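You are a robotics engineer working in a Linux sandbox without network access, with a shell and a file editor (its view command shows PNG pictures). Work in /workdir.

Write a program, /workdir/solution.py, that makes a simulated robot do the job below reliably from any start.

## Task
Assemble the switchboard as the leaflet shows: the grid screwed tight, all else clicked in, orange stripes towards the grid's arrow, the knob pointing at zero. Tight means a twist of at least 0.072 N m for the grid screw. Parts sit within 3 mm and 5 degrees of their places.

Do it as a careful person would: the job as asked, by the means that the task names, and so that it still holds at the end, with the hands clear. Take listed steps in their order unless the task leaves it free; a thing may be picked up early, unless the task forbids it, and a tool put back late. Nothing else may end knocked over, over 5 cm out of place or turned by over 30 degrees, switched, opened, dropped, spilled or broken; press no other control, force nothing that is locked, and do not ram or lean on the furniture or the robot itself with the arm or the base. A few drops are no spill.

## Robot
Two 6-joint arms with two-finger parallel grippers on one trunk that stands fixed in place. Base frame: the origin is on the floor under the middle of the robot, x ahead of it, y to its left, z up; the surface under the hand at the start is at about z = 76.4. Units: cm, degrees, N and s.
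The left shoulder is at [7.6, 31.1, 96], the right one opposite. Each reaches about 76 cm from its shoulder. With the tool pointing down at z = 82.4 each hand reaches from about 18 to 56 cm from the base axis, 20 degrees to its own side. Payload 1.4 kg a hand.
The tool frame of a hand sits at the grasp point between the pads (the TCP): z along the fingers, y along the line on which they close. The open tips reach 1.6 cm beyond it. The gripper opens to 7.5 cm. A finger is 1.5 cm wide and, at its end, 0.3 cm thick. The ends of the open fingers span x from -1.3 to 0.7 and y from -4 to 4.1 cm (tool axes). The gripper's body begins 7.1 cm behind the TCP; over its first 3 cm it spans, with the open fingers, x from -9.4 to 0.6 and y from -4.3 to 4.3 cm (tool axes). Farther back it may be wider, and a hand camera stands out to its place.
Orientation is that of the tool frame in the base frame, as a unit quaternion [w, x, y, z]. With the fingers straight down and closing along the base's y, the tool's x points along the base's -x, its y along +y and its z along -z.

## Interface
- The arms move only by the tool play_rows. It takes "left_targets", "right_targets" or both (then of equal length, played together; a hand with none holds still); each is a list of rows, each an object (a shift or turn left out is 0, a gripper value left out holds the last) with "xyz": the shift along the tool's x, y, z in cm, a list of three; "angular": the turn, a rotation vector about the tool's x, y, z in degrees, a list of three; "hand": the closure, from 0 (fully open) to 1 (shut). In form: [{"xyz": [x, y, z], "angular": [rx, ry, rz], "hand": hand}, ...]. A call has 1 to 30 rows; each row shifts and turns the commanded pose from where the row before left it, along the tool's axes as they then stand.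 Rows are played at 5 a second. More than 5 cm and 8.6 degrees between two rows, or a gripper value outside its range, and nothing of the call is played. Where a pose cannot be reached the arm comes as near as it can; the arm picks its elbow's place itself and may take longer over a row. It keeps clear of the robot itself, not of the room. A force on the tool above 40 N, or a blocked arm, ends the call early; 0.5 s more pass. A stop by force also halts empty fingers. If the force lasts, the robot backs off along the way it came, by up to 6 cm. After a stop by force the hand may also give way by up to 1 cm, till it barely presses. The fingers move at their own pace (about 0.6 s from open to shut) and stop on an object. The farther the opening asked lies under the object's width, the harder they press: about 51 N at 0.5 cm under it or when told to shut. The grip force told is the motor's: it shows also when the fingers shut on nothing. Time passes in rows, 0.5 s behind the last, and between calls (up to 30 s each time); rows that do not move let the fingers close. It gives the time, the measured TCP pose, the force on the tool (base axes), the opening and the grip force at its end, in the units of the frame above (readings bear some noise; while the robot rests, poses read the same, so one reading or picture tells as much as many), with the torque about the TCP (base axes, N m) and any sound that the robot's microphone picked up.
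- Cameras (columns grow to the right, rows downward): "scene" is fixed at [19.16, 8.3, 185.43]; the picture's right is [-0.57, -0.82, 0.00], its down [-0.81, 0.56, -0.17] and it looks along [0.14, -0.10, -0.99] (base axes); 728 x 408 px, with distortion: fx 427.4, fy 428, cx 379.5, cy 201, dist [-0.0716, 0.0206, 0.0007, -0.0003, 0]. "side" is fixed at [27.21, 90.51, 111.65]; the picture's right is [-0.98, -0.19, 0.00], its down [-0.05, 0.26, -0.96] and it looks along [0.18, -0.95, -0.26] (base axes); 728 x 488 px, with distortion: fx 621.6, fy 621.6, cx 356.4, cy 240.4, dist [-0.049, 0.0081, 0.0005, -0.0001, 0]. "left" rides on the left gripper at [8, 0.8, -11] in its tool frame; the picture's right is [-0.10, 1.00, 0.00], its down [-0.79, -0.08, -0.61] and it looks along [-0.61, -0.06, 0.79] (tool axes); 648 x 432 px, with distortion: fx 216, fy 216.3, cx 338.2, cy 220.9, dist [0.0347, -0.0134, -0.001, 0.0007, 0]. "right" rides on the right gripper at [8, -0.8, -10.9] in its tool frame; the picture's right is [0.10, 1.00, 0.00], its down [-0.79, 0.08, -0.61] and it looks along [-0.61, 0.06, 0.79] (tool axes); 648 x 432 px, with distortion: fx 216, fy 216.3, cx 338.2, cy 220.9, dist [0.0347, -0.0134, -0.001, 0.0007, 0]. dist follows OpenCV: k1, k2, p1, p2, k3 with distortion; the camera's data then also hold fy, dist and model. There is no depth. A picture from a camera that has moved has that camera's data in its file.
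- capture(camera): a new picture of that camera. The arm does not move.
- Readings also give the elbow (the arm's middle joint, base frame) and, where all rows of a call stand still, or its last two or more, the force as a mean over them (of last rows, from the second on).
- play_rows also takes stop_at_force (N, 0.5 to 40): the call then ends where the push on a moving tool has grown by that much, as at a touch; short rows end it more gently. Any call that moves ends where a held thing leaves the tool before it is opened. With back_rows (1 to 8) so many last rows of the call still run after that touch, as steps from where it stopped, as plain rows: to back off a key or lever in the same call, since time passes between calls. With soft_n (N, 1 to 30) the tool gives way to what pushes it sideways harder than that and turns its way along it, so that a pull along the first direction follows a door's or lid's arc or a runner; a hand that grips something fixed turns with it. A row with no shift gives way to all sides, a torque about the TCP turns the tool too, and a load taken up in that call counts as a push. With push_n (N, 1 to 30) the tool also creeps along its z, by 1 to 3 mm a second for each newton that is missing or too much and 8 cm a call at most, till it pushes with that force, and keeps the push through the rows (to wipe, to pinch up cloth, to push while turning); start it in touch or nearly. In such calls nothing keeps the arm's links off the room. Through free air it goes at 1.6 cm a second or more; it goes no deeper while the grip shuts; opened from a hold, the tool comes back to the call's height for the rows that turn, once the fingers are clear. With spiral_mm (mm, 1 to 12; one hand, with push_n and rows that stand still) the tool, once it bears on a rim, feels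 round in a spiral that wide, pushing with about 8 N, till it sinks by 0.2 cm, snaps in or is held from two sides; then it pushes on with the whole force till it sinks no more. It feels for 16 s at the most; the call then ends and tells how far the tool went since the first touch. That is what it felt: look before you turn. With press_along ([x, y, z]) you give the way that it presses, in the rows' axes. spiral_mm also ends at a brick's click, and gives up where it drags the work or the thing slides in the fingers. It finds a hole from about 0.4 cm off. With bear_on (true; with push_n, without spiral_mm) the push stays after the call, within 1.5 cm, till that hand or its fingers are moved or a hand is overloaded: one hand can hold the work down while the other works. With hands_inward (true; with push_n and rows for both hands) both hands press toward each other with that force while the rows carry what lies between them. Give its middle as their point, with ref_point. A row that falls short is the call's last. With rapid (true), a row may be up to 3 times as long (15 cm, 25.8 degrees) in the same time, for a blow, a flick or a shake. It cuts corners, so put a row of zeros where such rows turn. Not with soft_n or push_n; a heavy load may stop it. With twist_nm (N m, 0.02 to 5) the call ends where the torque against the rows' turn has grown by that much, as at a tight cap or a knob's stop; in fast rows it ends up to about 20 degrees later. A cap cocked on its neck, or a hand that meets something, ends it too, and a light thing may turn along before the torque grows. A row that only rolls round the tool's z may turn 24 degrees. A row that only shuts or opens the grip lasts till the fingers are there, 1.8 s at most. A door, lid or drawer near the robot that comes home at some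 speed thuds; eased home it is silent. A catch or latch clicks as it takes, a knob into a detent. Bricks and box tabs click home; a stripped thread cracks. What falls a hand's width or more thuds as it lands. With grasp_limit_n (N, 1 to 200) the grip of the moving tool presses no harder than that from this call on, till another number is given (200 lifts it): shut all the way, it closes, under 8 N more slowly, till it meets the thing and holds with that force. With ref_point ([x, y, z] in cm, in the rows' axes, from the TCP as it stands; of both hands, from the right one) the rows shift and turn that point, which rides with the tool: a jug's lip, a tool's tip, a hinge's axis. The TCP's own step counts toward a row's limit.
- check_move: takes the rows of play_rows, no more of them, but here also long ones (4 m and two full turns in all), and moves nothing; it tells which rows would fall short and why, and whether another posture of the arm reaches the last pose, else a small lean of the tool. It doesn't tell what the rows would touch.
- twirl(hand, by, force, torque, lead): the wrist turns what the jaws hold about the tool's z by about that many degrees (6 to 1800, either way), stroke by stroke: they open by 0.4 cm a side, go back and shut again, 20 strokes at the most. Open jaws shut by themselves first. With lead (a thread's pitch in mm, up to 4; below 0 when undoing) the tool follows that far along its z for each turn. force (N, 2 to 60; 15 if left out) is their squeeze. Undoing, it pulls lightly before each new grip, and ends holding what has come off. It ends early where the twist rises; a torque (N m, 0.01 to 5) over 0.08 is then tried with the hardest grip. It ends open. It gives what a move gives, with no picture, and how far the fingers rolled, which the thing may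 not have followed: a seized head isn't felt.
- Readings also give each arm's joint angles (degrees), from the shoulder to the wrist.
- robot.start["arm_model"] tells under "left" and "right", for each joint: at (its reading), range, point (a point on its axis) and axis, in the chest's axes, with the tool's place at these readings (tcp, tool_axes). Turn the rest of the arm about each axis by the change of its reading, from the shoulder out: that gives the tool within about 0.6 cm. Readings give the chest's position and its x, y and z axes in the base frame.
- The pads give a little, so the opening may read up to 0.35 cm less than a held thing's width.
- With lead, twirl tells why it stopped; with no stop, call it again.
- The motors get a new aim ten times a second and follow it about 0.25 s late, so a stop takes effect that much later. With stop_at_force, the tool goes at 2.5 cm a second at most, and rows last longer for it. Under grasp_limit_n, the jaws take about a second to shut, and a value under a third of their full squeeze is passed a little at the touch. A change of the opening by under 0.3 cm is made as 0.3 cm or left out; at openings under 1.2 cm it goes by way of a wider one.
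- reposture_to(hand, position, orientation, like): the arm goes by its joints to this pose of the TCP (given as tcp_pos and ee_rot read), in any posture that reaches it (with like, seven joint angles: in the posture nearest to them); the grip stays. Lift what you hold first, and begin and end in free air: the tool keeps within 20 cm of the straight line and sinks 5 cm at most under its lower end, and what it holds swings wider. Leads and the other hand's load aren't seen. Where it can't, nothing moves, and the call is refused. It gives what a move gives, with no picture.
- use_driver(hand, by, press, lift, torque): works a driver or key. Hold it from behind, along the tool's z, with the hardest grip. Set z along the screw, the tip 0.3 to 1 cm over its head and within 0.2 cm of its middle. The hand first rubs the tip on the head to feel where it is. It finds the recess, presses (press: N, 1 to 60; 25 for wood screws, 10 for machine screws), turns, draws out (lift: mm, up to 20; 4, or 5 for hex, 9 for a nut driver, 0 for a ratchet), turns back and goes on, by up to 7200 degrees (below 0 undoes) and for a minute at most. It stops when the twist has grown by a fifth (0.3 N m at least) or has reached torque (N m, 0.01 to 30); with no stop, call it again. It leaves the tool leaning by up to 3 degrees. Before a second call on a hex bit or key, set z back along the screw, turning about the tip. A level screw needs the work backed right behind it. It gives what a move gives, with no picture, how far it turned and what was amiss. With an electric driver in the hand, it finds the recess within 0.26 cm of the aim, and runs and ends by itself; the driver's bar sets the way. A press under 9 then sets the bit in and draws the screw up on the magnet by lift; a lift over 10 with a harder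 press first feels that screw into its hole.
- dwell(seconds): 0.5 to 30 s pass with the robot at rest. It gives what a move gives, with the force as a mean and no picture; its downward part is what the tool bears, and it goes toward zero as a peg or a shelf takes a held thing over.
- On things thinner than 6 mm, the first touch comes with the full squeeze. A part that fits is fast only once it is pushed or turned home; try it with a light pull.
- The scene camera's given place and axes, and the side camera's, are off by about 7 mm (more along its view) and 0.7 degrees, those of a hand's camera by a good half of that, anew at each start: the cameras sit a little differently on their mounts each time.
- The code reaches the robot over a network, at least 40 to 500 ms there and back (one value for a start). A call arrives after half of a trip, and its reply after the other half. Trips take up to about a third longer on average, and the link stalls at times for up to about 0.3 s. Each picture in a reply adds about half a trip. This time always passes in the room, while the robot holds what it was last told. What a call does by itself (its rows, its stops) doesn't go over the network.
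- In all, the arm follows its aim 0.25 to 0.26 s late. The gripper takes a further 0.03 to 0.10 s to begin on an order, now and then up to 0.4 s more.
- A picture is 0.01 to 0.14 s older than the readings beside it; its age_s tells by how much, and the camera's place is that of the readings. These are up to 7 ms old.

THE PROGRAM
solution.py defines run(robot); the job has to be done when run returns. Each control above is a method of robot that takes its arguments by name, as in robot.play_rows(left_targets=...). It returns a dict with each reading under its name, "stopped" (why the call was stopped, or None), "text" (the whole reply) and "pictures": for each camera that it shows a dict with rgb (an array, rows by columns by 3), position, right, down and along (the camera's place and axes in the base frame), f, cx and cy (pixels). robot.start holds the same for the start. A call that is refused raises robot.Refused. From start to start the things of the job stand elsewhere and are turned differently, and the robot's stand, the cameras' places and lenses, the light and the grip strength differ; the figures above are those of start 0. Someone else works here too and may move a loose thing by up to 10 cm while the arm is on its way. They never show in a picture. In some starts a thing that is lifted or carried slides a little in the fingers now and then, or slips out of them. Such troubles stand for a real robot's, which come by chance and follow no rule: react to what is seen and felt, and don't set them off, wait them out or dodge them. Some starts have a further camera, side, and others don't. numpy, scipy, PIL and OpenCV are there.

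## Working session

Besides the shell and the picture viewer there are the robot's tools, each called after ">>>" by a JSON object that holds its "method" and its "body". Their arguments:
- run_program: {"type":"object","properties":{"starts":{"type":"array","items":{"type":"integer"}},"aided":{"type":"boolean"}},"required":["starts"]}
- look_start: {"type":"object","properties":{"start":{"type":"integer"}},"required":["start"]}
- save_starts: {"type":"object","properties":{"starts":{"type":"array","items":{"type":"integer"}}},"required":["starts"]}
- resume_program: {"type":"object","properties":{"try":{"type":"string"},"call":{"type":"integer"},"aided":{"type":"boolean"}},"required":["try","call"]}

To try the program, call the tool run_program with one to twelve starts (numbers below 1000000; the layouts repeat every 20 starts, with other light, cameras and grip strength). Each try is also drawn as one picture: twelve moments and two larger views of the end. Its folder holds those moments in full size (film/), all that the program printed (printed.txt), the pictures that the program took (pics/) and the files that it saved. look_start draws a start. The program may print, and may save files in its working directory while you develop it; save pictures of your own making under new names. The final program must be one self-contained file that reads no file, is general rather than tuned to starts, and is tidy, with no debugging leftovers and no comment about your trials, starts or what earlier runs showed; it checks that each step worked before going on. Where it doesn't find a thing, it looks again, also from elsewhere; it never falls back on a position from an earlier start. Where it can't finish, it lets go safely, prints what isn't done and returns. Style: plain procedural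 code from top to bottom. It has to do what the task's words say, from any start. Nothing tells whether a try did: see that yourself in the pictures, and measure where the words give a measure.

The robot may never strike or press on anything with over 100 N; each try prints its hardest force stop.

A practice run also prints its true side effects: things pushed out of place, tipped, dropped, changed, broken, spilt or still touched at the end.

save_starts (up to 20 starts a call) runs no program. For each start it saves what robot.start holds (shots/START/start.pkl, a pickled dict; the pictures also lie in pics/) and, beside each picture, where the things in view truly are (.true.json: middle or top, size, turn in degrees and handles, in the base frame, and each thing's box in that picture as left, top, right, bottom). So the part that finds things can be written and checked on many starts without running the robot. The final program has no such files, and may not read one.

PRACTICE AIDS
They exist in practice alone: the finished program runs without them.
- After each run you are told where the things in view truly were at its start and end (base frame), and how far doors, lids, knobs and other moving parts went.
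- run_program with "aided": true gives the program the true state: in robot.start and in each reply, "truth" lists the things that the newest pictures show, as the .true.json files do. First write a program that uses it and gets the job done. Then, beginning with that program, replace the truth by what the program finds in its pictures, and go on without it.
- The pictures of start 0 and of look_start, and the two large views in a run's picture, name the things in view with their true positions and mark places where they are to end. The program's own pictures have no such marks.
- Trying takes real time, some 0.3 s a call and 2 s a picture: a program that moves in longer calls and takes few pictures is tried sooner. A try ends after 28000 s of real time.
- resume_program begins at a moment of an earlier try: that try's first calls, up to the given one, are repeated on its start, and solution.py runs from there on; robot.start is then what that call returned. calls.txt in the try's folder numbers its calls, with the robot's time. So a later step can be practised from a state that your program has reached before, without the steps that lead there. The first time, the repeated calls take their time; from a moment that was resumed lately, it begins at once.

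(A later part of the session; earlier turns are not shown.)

```bash
cd /workdir; wc -l src/*.py
```

```text
   178 src/a_base.py
   107 src/b_models.py
   128 src/c_edges.py
   110 src/d_arms.py
   272 src/e_track.py
   117 src/f_moves.py
   157 src/g_ways.py
   446 src/h_find.py
   270 src/i_look.py
   208 src/j_plan.py
   313 src/k_work.py
    43 src/l_run.py
  2349 total
```

```bash
cd /workdir; cat src/k_work.py
```

```text
# ---------------------------------------------------------------- taking parts and putting them home

# How high over its seat a part is when it begins to enter, and how high when it is in but not yet pressed home.
ENTRIES = dict(grid=(0.5, 0.2), screw=(0.72, 0.42), knob=(0.8, 0.6), plate=(1.9, 0.9),
               **{kind: (1.4, 1.12) for kind in sum(LOOKALIKES, ())})

# How high over its underside a part is where it is pressed to click it in.
TOPS = dict(rocker=3.0, indicator=3.1, fuse=3.2, socket=2.7, regulator=2.7, knob=1.57, plate=2.62)

MOST_FAILURES = 6


def seat_of(part):
    return part.base.pose @ part.seat


def locate(part):
    """Make sure where a loose part is and how it lies, searching for it if need be."""
    if not part.lost and inspect(part):
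        return True
    return seek([part], middle_of(part)) and inspect(part)


def box_share(view):
    """How many edge points of the box and its contents the picture should show, and the share of them that it does."""
    return overall(view.shares[part] for part in family(things_of("box")[0]) if part in view.shares)


def box_shows(view):
    count, share = box_share(view)
    return count >= 30 and share > 0.42


def find_box():
    box = things_of("box")[0]
    for _ in range(2):
        if seek([box], middle_of(box)) and box_shows(look_at(middle_of(box), 24)):
            return True
    lose(box)
    return False


def take(part, plan):
    """Come to the part with an eye on it, grip it and lift it. Tells whether it is held as planned."""
    hand, planned = plan.hand, part.pose

    def aim(share):
        tools = [part.pose @ plan.grip, shifted(planned @ plan.grip, twist_between(planned, part.pose, plan.centre)[:3])]
        return shifted(tools[int(joint_room(joints_for(hand, tools[0])) < 0.5)], share * plan.away)

    def come(share):
        if not settle(hand, aim(share), 0.2, 2) or not sight(hand, part):
            return False
        moved = twist_between(planned, part.pose, plan.centre)
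        return norm(moved[:3]) < 0.9 and norm(moved[3:]) < 14 and (share < 1 or not plan.home or faces_right(part, world.view))

    if not travel(hand, aim(1), plan.opening):
        return False
    if not (come(1) and come(0.35) and slide(hand, aim(0), step=0.5) and settle(hand, aim(0), 0.06, 2)):
        slide(hand, shifted(planned @ plan.grip, plan.away))
        return False
    set_opening(hand, 0, grasp_limit_n=200)
    tool = tool_of(hand)
    if abs(hand.width - plan.width + 0.07) > 0.35 and not (part.kind == "screw" and not plan.home and 0.15 < hand.width < 1.8):
        set_opening(hand, plan.opening)
        slide(hand, shifted(tool, plan.away), step=1.5)
        return False
    slip = twist_between(inv(plan.grip), inv(tool) @ part.pose, plan.centre) * (1, 0, 1, 0, 1, 0)
    set_holder(part, hand)
    part.grip, hand.held_width = nudged(plan.hold, slip, carry(plan.hold, plan.centre)), hand.width
    put(part, tool @ part.grip, (0.07, 0.03, 0.07, 0.8, 1.5, 1.0))
    slide(hand, shifted(tool, plan.away), step=0.8)
    return not let_fall(hand) and (part.kind == "screw" or sight(hand, part))


def let_go(hand, opening):
    """Open the fingers and rise; the part stays where it is."""
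    if hand.held is not None:
        set_holder(hand.held, None)
    set_opening(hand, opening)
    slide(hand, shifted(tool_of(hand), 1.2 * UP), shifted(tool_of(hand), 3.5 * UP), step=1.2)


def set_down(part, plan, origin):
    """Put a held part where the plan says, or else back where it came from, and let it come to rest."""
    hand = plan.hand
    tool, rest = (origin @ plan.grip, origin) if plan.release is None else (plan.release, plan.rest)
    floor = carry(rest, part.shape.corners)[:, 2].min()
    if travel(hand, shifted(tool, 3.5 * UP)):
        look(hand)
        lowest = carry(tool @ part.grip, part.shape.corners)[:, 2].min()
        tool = shifted(tool, max(floor - lowest + 0.04, -0.3 * (part.kind != "screw")) * UP)
        slide(hand, shifted(tool, 0.8 * UP), step=1.0)
        settle(hand, shifted(tool, 0.8 * UP), 0.15, 1)
        slide(hand, tool, step=0.4)
    elif hand.held is not None:
        press(hand, 3, 6)
    if hand.held is not None:
        let_go(hand, min(hand.held_width + 1.2, FULL_OPENING))
        put(part, rest, np.array([0.4, 0.4, 0.05, 1, 1, 5]))


def press(hand, force, seconds=1.2, **options):
    """Push straight down on the work, which may shift under it; tells whether something clicked."""
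    loosen(things_of("box")[0], 0.2 * LEVEL)
    loosen(things_of("grid")[0], 0.05 * LEVEL * (things_of("grid")[0].host is not None))
    play(hand, [{}] * round(5 * seconds), push_n=force, press_along=(-tool_of(hand)[2, :3]).tolist(), **options)
    return "heard:" in world.reply["text"]


def height_over_seat(part, plan):
    """How high a held part still is; the arm bends a little under a push, which its readings do not show."""
    return (middle_of(part) - carry(seat_of(part), part.shape.middle))[2] + 0.03 * max(plan.hand.force[2], 0)


def feel_tip(screw, plan):
    """Touch the grid beside the hole with a screw's tip, which tells how far it stands out of the fingers."""
    hand = plan.hand
    slide(hand, shifted(tool_of(hand), screw.base.pose[:3, 0]))
    press(hand, 4)
    screw.pose = shifted(screw.pose, np.clip(ENTRIES["screw"][0] - height_over_seat(screw, plan), -0.6, 0.6) * UP)
    screw.grip = inv(tool_of(hand)) @ screw.pose
    slide(hand, shifted(tool_of(hand), 0.8 * UP))


def line_up(part, plan):
    """Bring a held part right over its seat. Tells whether both showed and the grip still allows it to go in."""
    hand, entry, box = plan.hand, ENTRIES[part.kind][0], root_host(part.base)

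    def aim(height):
        return shifted(seat_of(part) @ plan.spin, height * UP) @ inv(part.grip)

    def in_sight(least=30):
        shown = not let_fall(hand) and sight(hand, part)
        if box_share(world.view)[0] >= least and not box_shows(world.view):
            lose(box)
        return shown and not box.lost

    # A large part hides its seat, so it first stands a little aside.
    aside = unit(aim(0)[:3, 0] * (1, 1, 0)) * (part.shape.radius > 6)
    outlooks = poses(aim(entry + 3)[:3, 3] - np.outer((5, 2.5, 0), aside), aim(0)[:3, :3])
    handy = (joint_room(joints_for(hand, outlooks)) > 2) & (clearance(hand, outlooks, hand.width, obstacles(), part, 3) > 0.8)
    if not travel(hand, outlooks[np.argmax(handy | [0, 0, 1])]) or not in_sight():
        return False
    if not slide(hand, aim(entry + 2.2), aim(entry + 0.7)):
        return False
    if part.kind == "screw":
        feel_tip(part, plan)
    for index in range(4):
        if not settle(hand, aim(entry + 0.4), 0.05, 3) or not in_sight(200 if aside.any() else 30):
            return False
        miss = twist_between(part.pose, shifted(seat_of(part) @ plan.spin, (entry + 0.4) * UP))
        if norm(miss[:2]) < 0.05 + 0.015 * index and norm(miss[3:]) < (5 if part.kind == "screw" else 0.8):
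            break
    lowest = aim(ENTRIES[part.kind][1] - 0.1 if part.kind == "screw" else 0.1)
    return (joint_room(joints_for(hand, lowest)) > 0 and norm(miss[:2]) < 0.25
            and clearance(hand, lowest[None], hand.width, obstacles(part))[0] > -0.15)


def lower_in(part, plan):
    """Lower the part into its seat, feeling for it if it stands on the rim; tells whether it has entered."""
    hand, (entry, inside) = plan.hand, ENTRIES[part.kind]
    slide(hand, shifted(tool_of(hand), -0.6 * UP), step=0.3)
    press(hand, 4, 1.6)
    if height_over_seat(part, plan) > inside:
        press(hand, 8, spiral_mm=3)
    return height_over_seat(part, plan) < inside


def click_in(part, hand):
    """Press on a part that stands in its seat with the fingertips, ever harder, till it clicks or is felt to be home."""
    axes, opening = tool_of(hand)[:3, :3], 1.4 * (part.kind == "regulator")
    tip = axes @ (0.08 + np.clip(-8 * axes[2, 0], -0.52, 0.52), 0, 1.62)
    set_opening(hand, opening, grasp_limit_n=200)
    for aside in (0, 0.5, -0.5):
        if aside and not box_shows(look(hand, [part])):
            return False
        top = carry(seat_of(part), (aside, 0, TOPS[part.kind]))
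        above = pose(top - tip + (ENTRIES[part.kind][1] + 0.2) * UP, axes)
        slide(hand, shifted(above, UP), above, step=1.5)
        settle(hand, above, 0.1, 2)
        clicked = press(hand, 8, 1.6) or press(hand, 19, 1.6) or press(hand, 30, 1.6)
        for _ in range(8):
            if not clicked and hand.force[2] < 36:
                play(hand, [dict(xyz=(-0.1 * axes[2]).tolist())] + [{}] * 2)
                clicked = "heard:" in world.reply["text"]
        press(hand, 4)
        height = (tool_of(hand)[:3, 3] + tip - top)[2]
        slide(hand, shifted(tool_of(hand), 1.2 * UP), shifted(tool_of(hand), 3 * UP), step=1.2)
        if abs(height) < (0.45 if clicked else 0.15):
            return True
    return False


def put_home(part, plan):
    """Seat a held part and let go of it; tells whether it sits there."""
    hand = plan.hand
    for _ in range(3):
        if not line_up(part, plan):
            return False
        if lower_in(part, plan):
            let_go(hand, loose_opening(plan.width))
            part.host, part.seat = part.base, part.seat @ plan.spin
            put(part, seat_of(part), (0.05, 0.05, 0.03, 0.3, 0.3, 0.5))
            return click_in(part, hand) if part.kind in TOPS else part.kind == "screw" or sight(hand, part)
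        slide(hand, shifted(tool_of(hand), (ENTRIES[part.kind][0] + 1.5) * UP), step=0.8)
        if let_fall(hand):
            return False
        loosen(part, (0.1, 0.02, 0.1, 1, 4, 1))
    return False


def fit_part(part):
    """Get a part into its seat, by way of other places where it lies awkwardly or is out of reach."""
    failures = 0
    for _ in range(10):
        if part.base.lost and not find_box() or not locate(part):
            failures += 3
        else:
            plan, origin = plan_move(part, seat_of(part), 0.5 * failures), part.pose
            taken = plan is not None and take(part, plan)
            if taken and plan.home and put_home(part, plan):
                return True
            part.host = None
            failures += not taken or plan.home
            if part.holder is not None:
                set_down(part, plan, origin)
        if failures > MOST_FAILURES:
            break
    return False


# ---------------------------------------------------------------- turning the screws

# Kinds of stroke: degrees a row, degrees in all, newtons of bearing down, and the twist (N m) that ends it.
RUNNING, FIRM, PROOF = (8, 360, 5, 0.12), (2.5, 45, 9, 0.17), (2.5, 25, 9, 0.12)


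def screw_grip(place, yaw, pitch):
    """The tool pose that has the fingertips round a screw's head, just over the grid."""
    return pointing(place + 0.05 * UP, yaw, pitch) @ flat(-0.1 - pitch / 45, 0, -1.62) @ flat(0, 0, -pitch / 130)


def best_stroke(place):
    """The hand, its pitch and the yaws from and to which it can turn the screw farthest in one go."""
    yaws, offers = np.arange(200.0, -200, -5), []
    for hand, pitch in itertools.product(world.hands, (0, 7, 14, 21)):
        tools = screw_grip(place, yaws + yaw_towards(hand, place), pitch)
        joints = joints_for(hand, tools)
        free = (joint_room(joints) > 3) & (np.abs(joints[:, 5]) < 108) & (np.abs(yaws) < 150)
        free &= clearance(hand, tools, 2.2, obstacles(*things_of("screw"))) > -0.05
        first, last = np.flatnonzero(np.diff(free)).reshape(-1, 2).T
        offers += [(5 * (b - a) - 1.5 * abs(pitch - 7) - 10 * hand.parked - norm(place - hand.shoulder[:3, 3]), hand, pitch,
                    *(yaws[[a + 1, b]] + yaw_towards(hand, place))) for a, b in zip(first, last) if b - a > 8]
    return max(offers, key=lambda offer: offer[0], default=None)


def yaw_towards(hand, place):
    return np.degrees(np.arctan2(*(place - hand.shoulder[:3, 3])[1::-1]))


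def turn_stroke(screw, hand, pitch, first, last, stroke, home):
    """Grip the head, bear down on it so that the box stays put, and turn it; then let go and turn back.
    Tells whether the twist rose as far as the stroke asks, or None if the head was not there."""
    step, reach, force, twist = stroke
    yaws = np.arange(first, max(last, first - reach) - 0.01, -step)
    for depth in (0, 0.15):
        settle(hand, screw_grip(mouth_of(screw) - depth * UP, first, pitch), 0.07, 3)
        set_opening(hand, 0, grasp_limit_n=200)
        if 0.5 < hand.width < 1.1:
            break
        set_opening(hand, 2.2)
    stiff, turned = None, 0
    if hand.width < 1.1:
        press(hand, force, 0.6)
        start, mouth = tool_of(hand), mouth_of(screw)
        tools = screw_grip(np.linspace(mouth, home if stroke is RUNNING else mouth, len(yaws)), yaws, pitch)
        tools[:, 2, 3] = start[2, 3]
        slide(hand, *tools[1:], swing=8.4, push_n=force, press_along=(-start[2, :3]).tolist(), twist_nm=twist)
        stiff, turned = "torque grew" in world.stop, (yaw_of(start) - yaw_of(tool_of(hand)) + 20) % 360 - 20
        screw.turned += turned
        set_opening(hand, 2.2)
    yaws = np.linspace(first - turned, first, 2 + int(abs(turned) / 8))
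    slide(hand, shifted(tool_of(hand), UP), *screw_grip(mouth_of(screw) + UP, yaws, pitch)[1:], swing=8.4)
    return stiff


def mouth_of(screw):
    return carry(seat_of(screw), (0, 0, ENTRIES["screw"][0]))


def run_in(screw):
    """Turn the screw with the fingertips till it seats, pull it up firmly, and prove that it then resists."""
    home, offer, stroke = mouth_of(screw), best_stroke(mouth_of(screw)), RUNNING
    if offer is None:
        return False
    _, hand, pitch, first, last = offer
    if not travel(hand, screw_grip(home + 3 * UP, first, pitch), 2.2):
        return False
    for _ in range(9 + int(7 * 360 / (first - last))):
        loosen(root_host(screw), 0.2 * LEVEL)
        stiff = turn_stroke(screw, hand, pitch, first, last, stroke, home) if box_shows(look(hand)) else None
        if stiff is None or stiff and stroke is PROOF:
            return bool(stiff)
        stroke = PROOF if stroke is FIRM else FIRM if stiff and screw.turned > 4.5 * 360 else RUNNING
    return False


def tighten(screw):
    screw.turned = 0
    return any((attempt == 0 or find_box()) and run_in(screw) for attempt in range(3))
```

```bash
cd /workdir; cat src/i_look.py src/l_run.py
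```

```text
# ---------------------------------------------------------------- looking at things, and looking for them

LEVEL = np.array([1, 1, 0.1, 0.3, 0.3, 6])
SLIDE = np.array([0.8, 0.8, 0, 0, 0, 4])
SLIP = np.array([0.8, 0.04, 0.5, 1.5, 7, 1.5])
LOOKALIKES = (("rocker", "indicator", "fuse"), ("socket", "regulator"))
OVERVIEW = ((0, 4), (-2, 27), (-12, -8), (-8, -28), (8, -18))


def things_of(*kinds):
    return [thing for thing in world.things if thing.kind in kinds]


def find_board(views):
    """The pose of the rectangle of the board's size that is the most wood-coloured against its surroundings."""
    x, y = np.meshgrid(np.arange(-5, 95, 0.5), np.arange(-75, 75, 0.5), indexing="ij")
    points, yellows, counts = np.stack([x, y, np.full_like(x, BOARD_Z)], -1), 0, 0.2
    for view in views:
        colour, rays = np.log(sample(view.rgb, project(view, points)) + 6), points - view.pose[:3, 3]
        shown, yellow = in_picture(view, carry(inv(view.pose), points)), colour[..., 1] - colour[..., 2]
        if len(views) > 1:
            shown &= (unit(rays)[..., 2] < -0.4) & (cast(view.robot, view.pose[:3, 3], rays.reshape(-1, 3))[0] > 1).reshape(x.shape)
        cloth = np.percentile(yellow[shown], 25) if len(views) == 1 else TONES[2 * PAINT["cloth"], 2]
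        yellows, counts = yellows + shown * (np.clip(yellow - cloth, 0, 0.24) - 0.12), counts + shown
    x_near, y_near = np.meshgrid(*[np.arange(-46, 46.1, 0.5)] * 2, indexing="ij")
    best = []
    for yaw in np.arange(-20, 20.1, 0.5):
        along = np.stack([x_near, y_near], -1) @ turn((0, 0, yaw))[:2, :2]
        out = (np.abs(along) - SHAPES["board"].high[:2]).max(-1)
        mask = np.clip(-out, -0.5, 0.5) * np.where(out > -3, out < 2.5, 0.15)
        score = cv2.filter2D(np.float32(yellows / counts), -1, np.float32(mask), borderType=cv2.BORDER_CONSTANT)
        best.append((score.max(), x.ravel()[score.argmax()], y.ravel()[score.argmax()], BOARD_Z, yaw))
    score, *place = max(best)
    return flat(*place) if score > 25 else None


def found_share(view, group):
    """Fit a group of things to the picture: for each the count of edge points and the share of them that was found."""
    return dict(zip(group, zip(*fit_things(view, group)))) if group else {}


def overall(shares):
    count, share = np.reshape(list(shares), (-1, 2)).T
    return count.sum(), count @ share / max(count.sum(), 1)


def fit_afresh(view, group):
    """Fit a group that shows poorly, once as it is and once as if it had slid, and keep the better, or neither."""
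    memory, outcomes = remember(), []
    for slack in (0, 0.4, 1):
        restore(memory)
        loosen(group[0], slack * (SLIP if group[0].holder else SLIDE if group[0].kind in ("board", "box") else 0.8 * LEVEL))
        for part in group[1:]:
            loosen(part, 0.12 * slack * LEVEL)
        shares = found_share(view, group)
        outcomes.append((overall(shares.values())[1] - 0.08 * np.sqrt(slack), shares, remember()))
        if outcomes[-1][0] > 0.72:
            break
    score, shares, state = max(outcomes, key=lambda outcome: outcome[0])
    restore(state if score > 0.42 else memory)
    return shares if score > 0.42 else {thing: (count, 0) for thing, (count, _) in shares.items()}


def agreement(view, groups):
    """The mean share of edges found, over the groups at rest that show well; None unless there are several."""
    counts = [overall(view.shares[thing] for thing in group) for group in groups if group[0].holder is None]
    shares = [share for count, share in counts if count >= 30]
    return np.mean(shares) if len(shares) > 1 else None


def doubt_arm(view, groups, memory):
    """Where most things show off their places at once, try whether the arm's error has been misjudged instead.

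    Returns the state from before the picture, with more doubt of the arm if that explains the picture."""
    before, shares, after = agreement(view, groups), view.shares, remember()
    view.all_off = before is not None and before < 0.5
    for slack in (0.25, 0.6) if view.all_off else ():
        restore(memory)
        world.doubt[view.hand.slot, view.hand.slot] += np.diag((slack * ERROR_DOUBT) ** 2)
        doubtful, view.shares = remember(), found_share(view, list(shares))
        if (agreement(view, groups) or 0) > max(0.6, before + 0.2):
            return doubtful
    restore(after)
    view.shares = shares
    return memory


def refine(view, ignore=()):
    """Refine all poses by a picture. view.seen and view.missed list what showed as it should, and what did not."""
    things = [thing for thing in scenery(ignore)[:-3]
              if thing.holder in (None, view.hand) and thing.kind not in ("driver", "screw")]
    groups = [[thing for thing in family(root) if thing in things] for root in things if root.host is None]
    for root, *_ in groups:
        loosen(root, 0.015 * LEVEL if root.holder is None else 0.06 * SLIP)
    memory, view.shares = remember(), found_share(view, things)
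    memory = doubt_arm(view, groups, memory)
    counts = [overall(view.shares[thing] for thing in group) for group in groups]
    poor = [(count, group) for group, (count, share) in zip(groups, counts)
            if count >= 8 and share < 0.64 or any(view.shares[thing][0] > 150 and view.shares[thing][1] < 0.6 for thing in group)]
    if poor:
        restore(memory)
        view.shares.update(found_share(view, [thing for thing in things if not any(thing in group for _, group in poor)]))
    for count, group in sorted(poor, key=lambda each: -each[0]):
        if count >= 45 or group[0].holder is not None:
            view.shares.update(fit_afresh(view, group))
    view.seen = [thing for thing, (count, share) in view.shares.items() if count >= 8 and share > 0.38]
    view.missed = [thing for thing, (count, share) in view.shares.items() if count >= 30 and share <= 0.38]


def look(hand, ignore=()):
    """Take a picture and refine by it. If all seems off, the arm may still have been settling: look once more."""
    view = take_view(hand)
    memory = remember()
    refine(view, ignore)
    if view.all_off:
        restore(memory)
        play(hand, [{}] * 3)
        view = take_view(hand)
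        refine(view, ignore)
    return view


def look_at(point, distance, earlier=(), ignore=()):
    """Bring a camera to where it sees the point, unlike the earlier views if it can, and look."""
    lines, offers = [unit(point - view.pose[:3, 3]) for view in earlier], []
    for hand in world.hands:
        cost, tool = viewpoint(hand, point, distance, lines)
        cost += 0.8 * hand.parked + norm(point - hand.shoulder[:3, 3]) / 12 + 5 * (hand.held is not None)
        offers.append((cost, hand, tool))
    _, hand, tool = min(offers, key=lambda offer: offer[0])
    if tool is not None:
        travel(hand, tool, None if hand.held else FULL_OPENING)
    view = look(hand, ignore)
    balance(view)
    return view


def whole(thing):
    """A thing and all that sits in it, as one body."""
    parts = family(thing)
    shape = thing.shape if len(parts) == 1 else solid(*[
        piece(carry(inv(thing.pose) @ part.pose, each.corners), list(PAINTS)[each.paint])
        for part in parts for each in part.shape.pieces])
    return Record(kind=thing.kind, shape=shape, thing=thing)


def take_find(thing, offer):
    """Box and plate look the same either way round; they count as facing the way they did."""
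    flip = thing.kind in ("box", "plate") and offer.pose[:3, 0] @ thing.pose[:3, 0] < 0
    put(thing, offer.pose @ flat(0, 0, 0, 180 * flip), 0.7 * pose_doubts(offer))


def find_in(views, things):
    """Search the pictures for those of the things that are lost, the large ones first."""
    evidences = [evidence(view, scenery(), stride=1 if things[0].kind == "screw" else 2) for view in views]
    for kinds in (["box"], ["grid"], ["plate"], ["driver"], sum(LOOKALIKES, ()), ["knob"], ["screw"]):
        wanted = [whole(thing) for thing in things if thing.lost and thing.kind in kinds]
        if wanted:
            for body, offer in search(wanted, evidences, scenery(), seeds_of(wanted, evidences, len(wanted) + 7)):
                take_find(body.thing, offer)
                explain(evidences, offer)
    return not any(thing.lost and thing.kind != "driver" for thing in things)


def lose(thing):
    for part in family(thing):
        part.lost = True


def seek(things, near=None):
    """Look for things: round a point first, then all over the board, then from close by."""
    board, tiny = world.things[0], things[0].kind == "screw"
    for thing in things:
        lose(thing)
    tours = [([carry(board.pose, (*spot, 0)) for spot in OVERVIEW], 29)] * (not tiny)
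    tours += [([carry(board.pose, (x, y, 0)) for y in ys], 20)
              for x, ys in ((14, (10, -6, -22)), (-2, (-30, -14, 2)), (-16, (2, -16, -34)), (6, (20, 34)), (-14, (34, 18)))]
    if near is not None:
        tours = [([near, near], 18 if tiny else 26)] * 2 + tours
    earlier = []
    for points, distance in tours:
        for point in points:
            earlier.append(look_at(point, distance, earlier if point is near else ()))
        if find_in(earlier[-max(len(points), 4):], things):
            return True
    return False


def inspect(thing):
    """Look at a loose thing closely from two sides and settle how it lies. Tells whether it is there."""
    views, middle, body = [], middle_of(thing), whole(thing)
    for _ in range(2):
        views.append(look_at(middle, 14 + body.shape.radius, views, ignore=family(thing)))
    others, stride = scenery(family(thing)), 1 + (body.shape.radius > 6)
    evidences = [evidence(view, others, window_round(view, middle, body.shape.radius + 2.5), stride) for view in views]
    rivals = [Record(kind=kind, shape=SHAPES[kind]) for kinds in LOOKALIKES if thing.kind in kinds for kind in kinds]
    seeds = seeds_of([body], evidences, 1) if thing.kind == "screw" else []
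    offers = offers_at(seeds[0] if seeds else middle, rivals or [body], evidences, others)
    best = max((offer for offer in offers if offer.kind == thing.kind), key=worth, default=None)
    if best is None or best.share < 0.45 or best.total < 0.93 * max(offer.total for offer in offers):
        return False
    take_find(thing, best)
    return True


def sight(hand, part):
    """Look from where the hand is and refine the poses; tells whether the part shows about where it was thought."""
    world.view = view = look(hand)
    if part.kind != "screw":
        return part in view.seen
    balance(view)
    found = refit_screw(part, view)
    hidden, held = found.covered < 30, part.holder is not None
    if found.share > (0.65 if held else 0.5) and not hidden:
        part.pose, part.grip = found.pose, inv(tool_of(hand)) @ found.pose
    return found.share > 0.5 or hidden or held


def faces_right(part, view):
    """Whether the picture shows the part's markings where they are thought to be, rather than on another side."""
    balance(view)
    evidences = [evidence(view, scenery([part]), window_round(view, middle_of(part), part.shape.radius + 1))]
    totals = [exact_support(Record(shape=part.shape, pose=part.pose @ flat(0, 0, 0, yaw)), evidences)[0]
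              for yaw in (0, *(range(20, 341, 20) if part.kind == "knob" else [180]))]
    return part.kind not in VARIANTS or totals[0] > max(totals[1:]) - 10


def learn_arm(hand, point):
    """Learn how a hand's camera sits, and from pictures of the box near the point how its arm is off."""
    board, box = world.things[:2]
    views = []
    for distance in (25, 22, 24, 20, 26, 23):
        _, tool = viewpoint(hand, point, distance, [unit(point - view.pose[:3, 3]) for view in views])
        if tool is None or not travel(hand, tool, FULL_OPENING):
            continue
        hand.calibrated = hand.calibrated or calibrate_camera(hand)
        if box.lost:
            view = take_view(hand)
            balance(view)
            if find_in([view], [box]):
                put(box, flat(*box.pose[:2, 3], BOARD_Z, yaw_of(box.pose)), (2.5, 2.5, 0.02, 0.05, 0.05, 4))
                fit_things(view, [box])
        views.append(look(hand, [board]))
        if sum(box in view.seen for view in views) >= 3 and hand.calibrated:
            return True
    return False


def get_ready():
    """Find the board and the box, and get to know both arms. Tells whether that has worked."""
    for hand in world.hands:
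        park(hand)
    frame = find_board([make_view(world.robot.capture(camera="scene")["pictures"]["scene"])])
    for hand in world.hands:
        if frame is None:
            travel(hand, pointing((42, 0.3 * hand.shoulder[1, 3], 112), 0, -15), FULL_OPENING)
            frame = find_board([take_view(hand)])
    if frame is None:
        return False
    board, point = add_thing("board", frame, np.zeros(6)), carry(frame, (-5, 0, 0))
    for kind in ("box", "grid", "plate", "driver", "knob", "screw", "screw") + 3 * ("rocker",) + sum(LOOKALIKES, ()):
        add_thing(kind, frame, np.zeros(6)).lost = True
    for hand in sorted(world.hands, key=lambda hand: norm(hand.shoulder[:3, 3] - point)):
        if not learn_arm(hand, point) and not (find_box() and learn_arm(hand, middle_of(world.things[1]))):
            return False
    frame = find_board([look_at(carry(frame, (0, y, 0)), 29, ignore=[board]) for y in (-27, 0, 27)])
    put(board, board.pose if frame is None else frame, (0.6, 0.6, 0.01, 0.03, 0.03, 0.6))
    return True


# ---------------------------------------------------------------- the job

def lay_out_seats():
    """Note for each part what it goes into and where, as the leaflet shows; returns the steps in their order."""
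    box, grid, plate, knob, regulator = (things_of(kind)[0] for kind in ("box", "grid", "plate", "knob", "regulator"))
    rockers = sorted(things_of("rocker"), key=lambda part: norm(middle_of(part) - middle_of(box)))
    screws = things_of("screw")
    seats = [(grid, box, (0, 0, 3.1)), (screws[0], grid, (0, 7.8, -0.2)), (screws[1], grid, (0, -7.8, -0.2))]
    seats += [(part, grid, (3.9, y, -0.88)) for part, y in zip(rockers, (5.2, 2.6, 0, -2.6))]
    seats += [(things_of(kind)[0], grid, (x, y, -0.88)) for kind, x, y in (
        ("fuse", -3.9, 0), ("indicator", 3.9, -5.2), ("socket", -3.9, 3.9), ("regulator", -3.9, -3.9))]
    seats += [(knob, regulator, (0, 0, 2.8)), (plate, grid, (0, 0, -0.07))]
    for part, base, place in seats:
        part.base, part.seat = base, flat(*place)
    return [seat[0] for seat in seats]


def assemble():
    """Does the leaflet's steps in their order. Returns what is left undone, or None."""
    if not get_ready():
        return "anything: the board with the box was not found"
    board, screws = world.things[0], things_of("screw")
    seek([thing for thing in world.things if thing.lost and thing.kind != "screw"])
    seek(screws, carry(board.pose, (15.5, -7, 0)))
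    parts = lay_out_seats()
    for part in parts:
        if not fit_part(part):
            return "the %s and all steps after it" % part.kind
        if part is screws[1] and not all(tighten(screw) for screw in screws):
            return "the tightening of the screws and all steps after it"
    plate = parts[-1]
    return None if plate in look_at(middle_of(plate), 24).seen else "the plate does not show in its place"


def run(robot):
    meet_robot(robot)
    undone = assemble()
    for hand in world.hands:
        if not hand.parked:
            park(hand)
    print("Not done: " + undone if undone else "The switchboard is assembled.")
```

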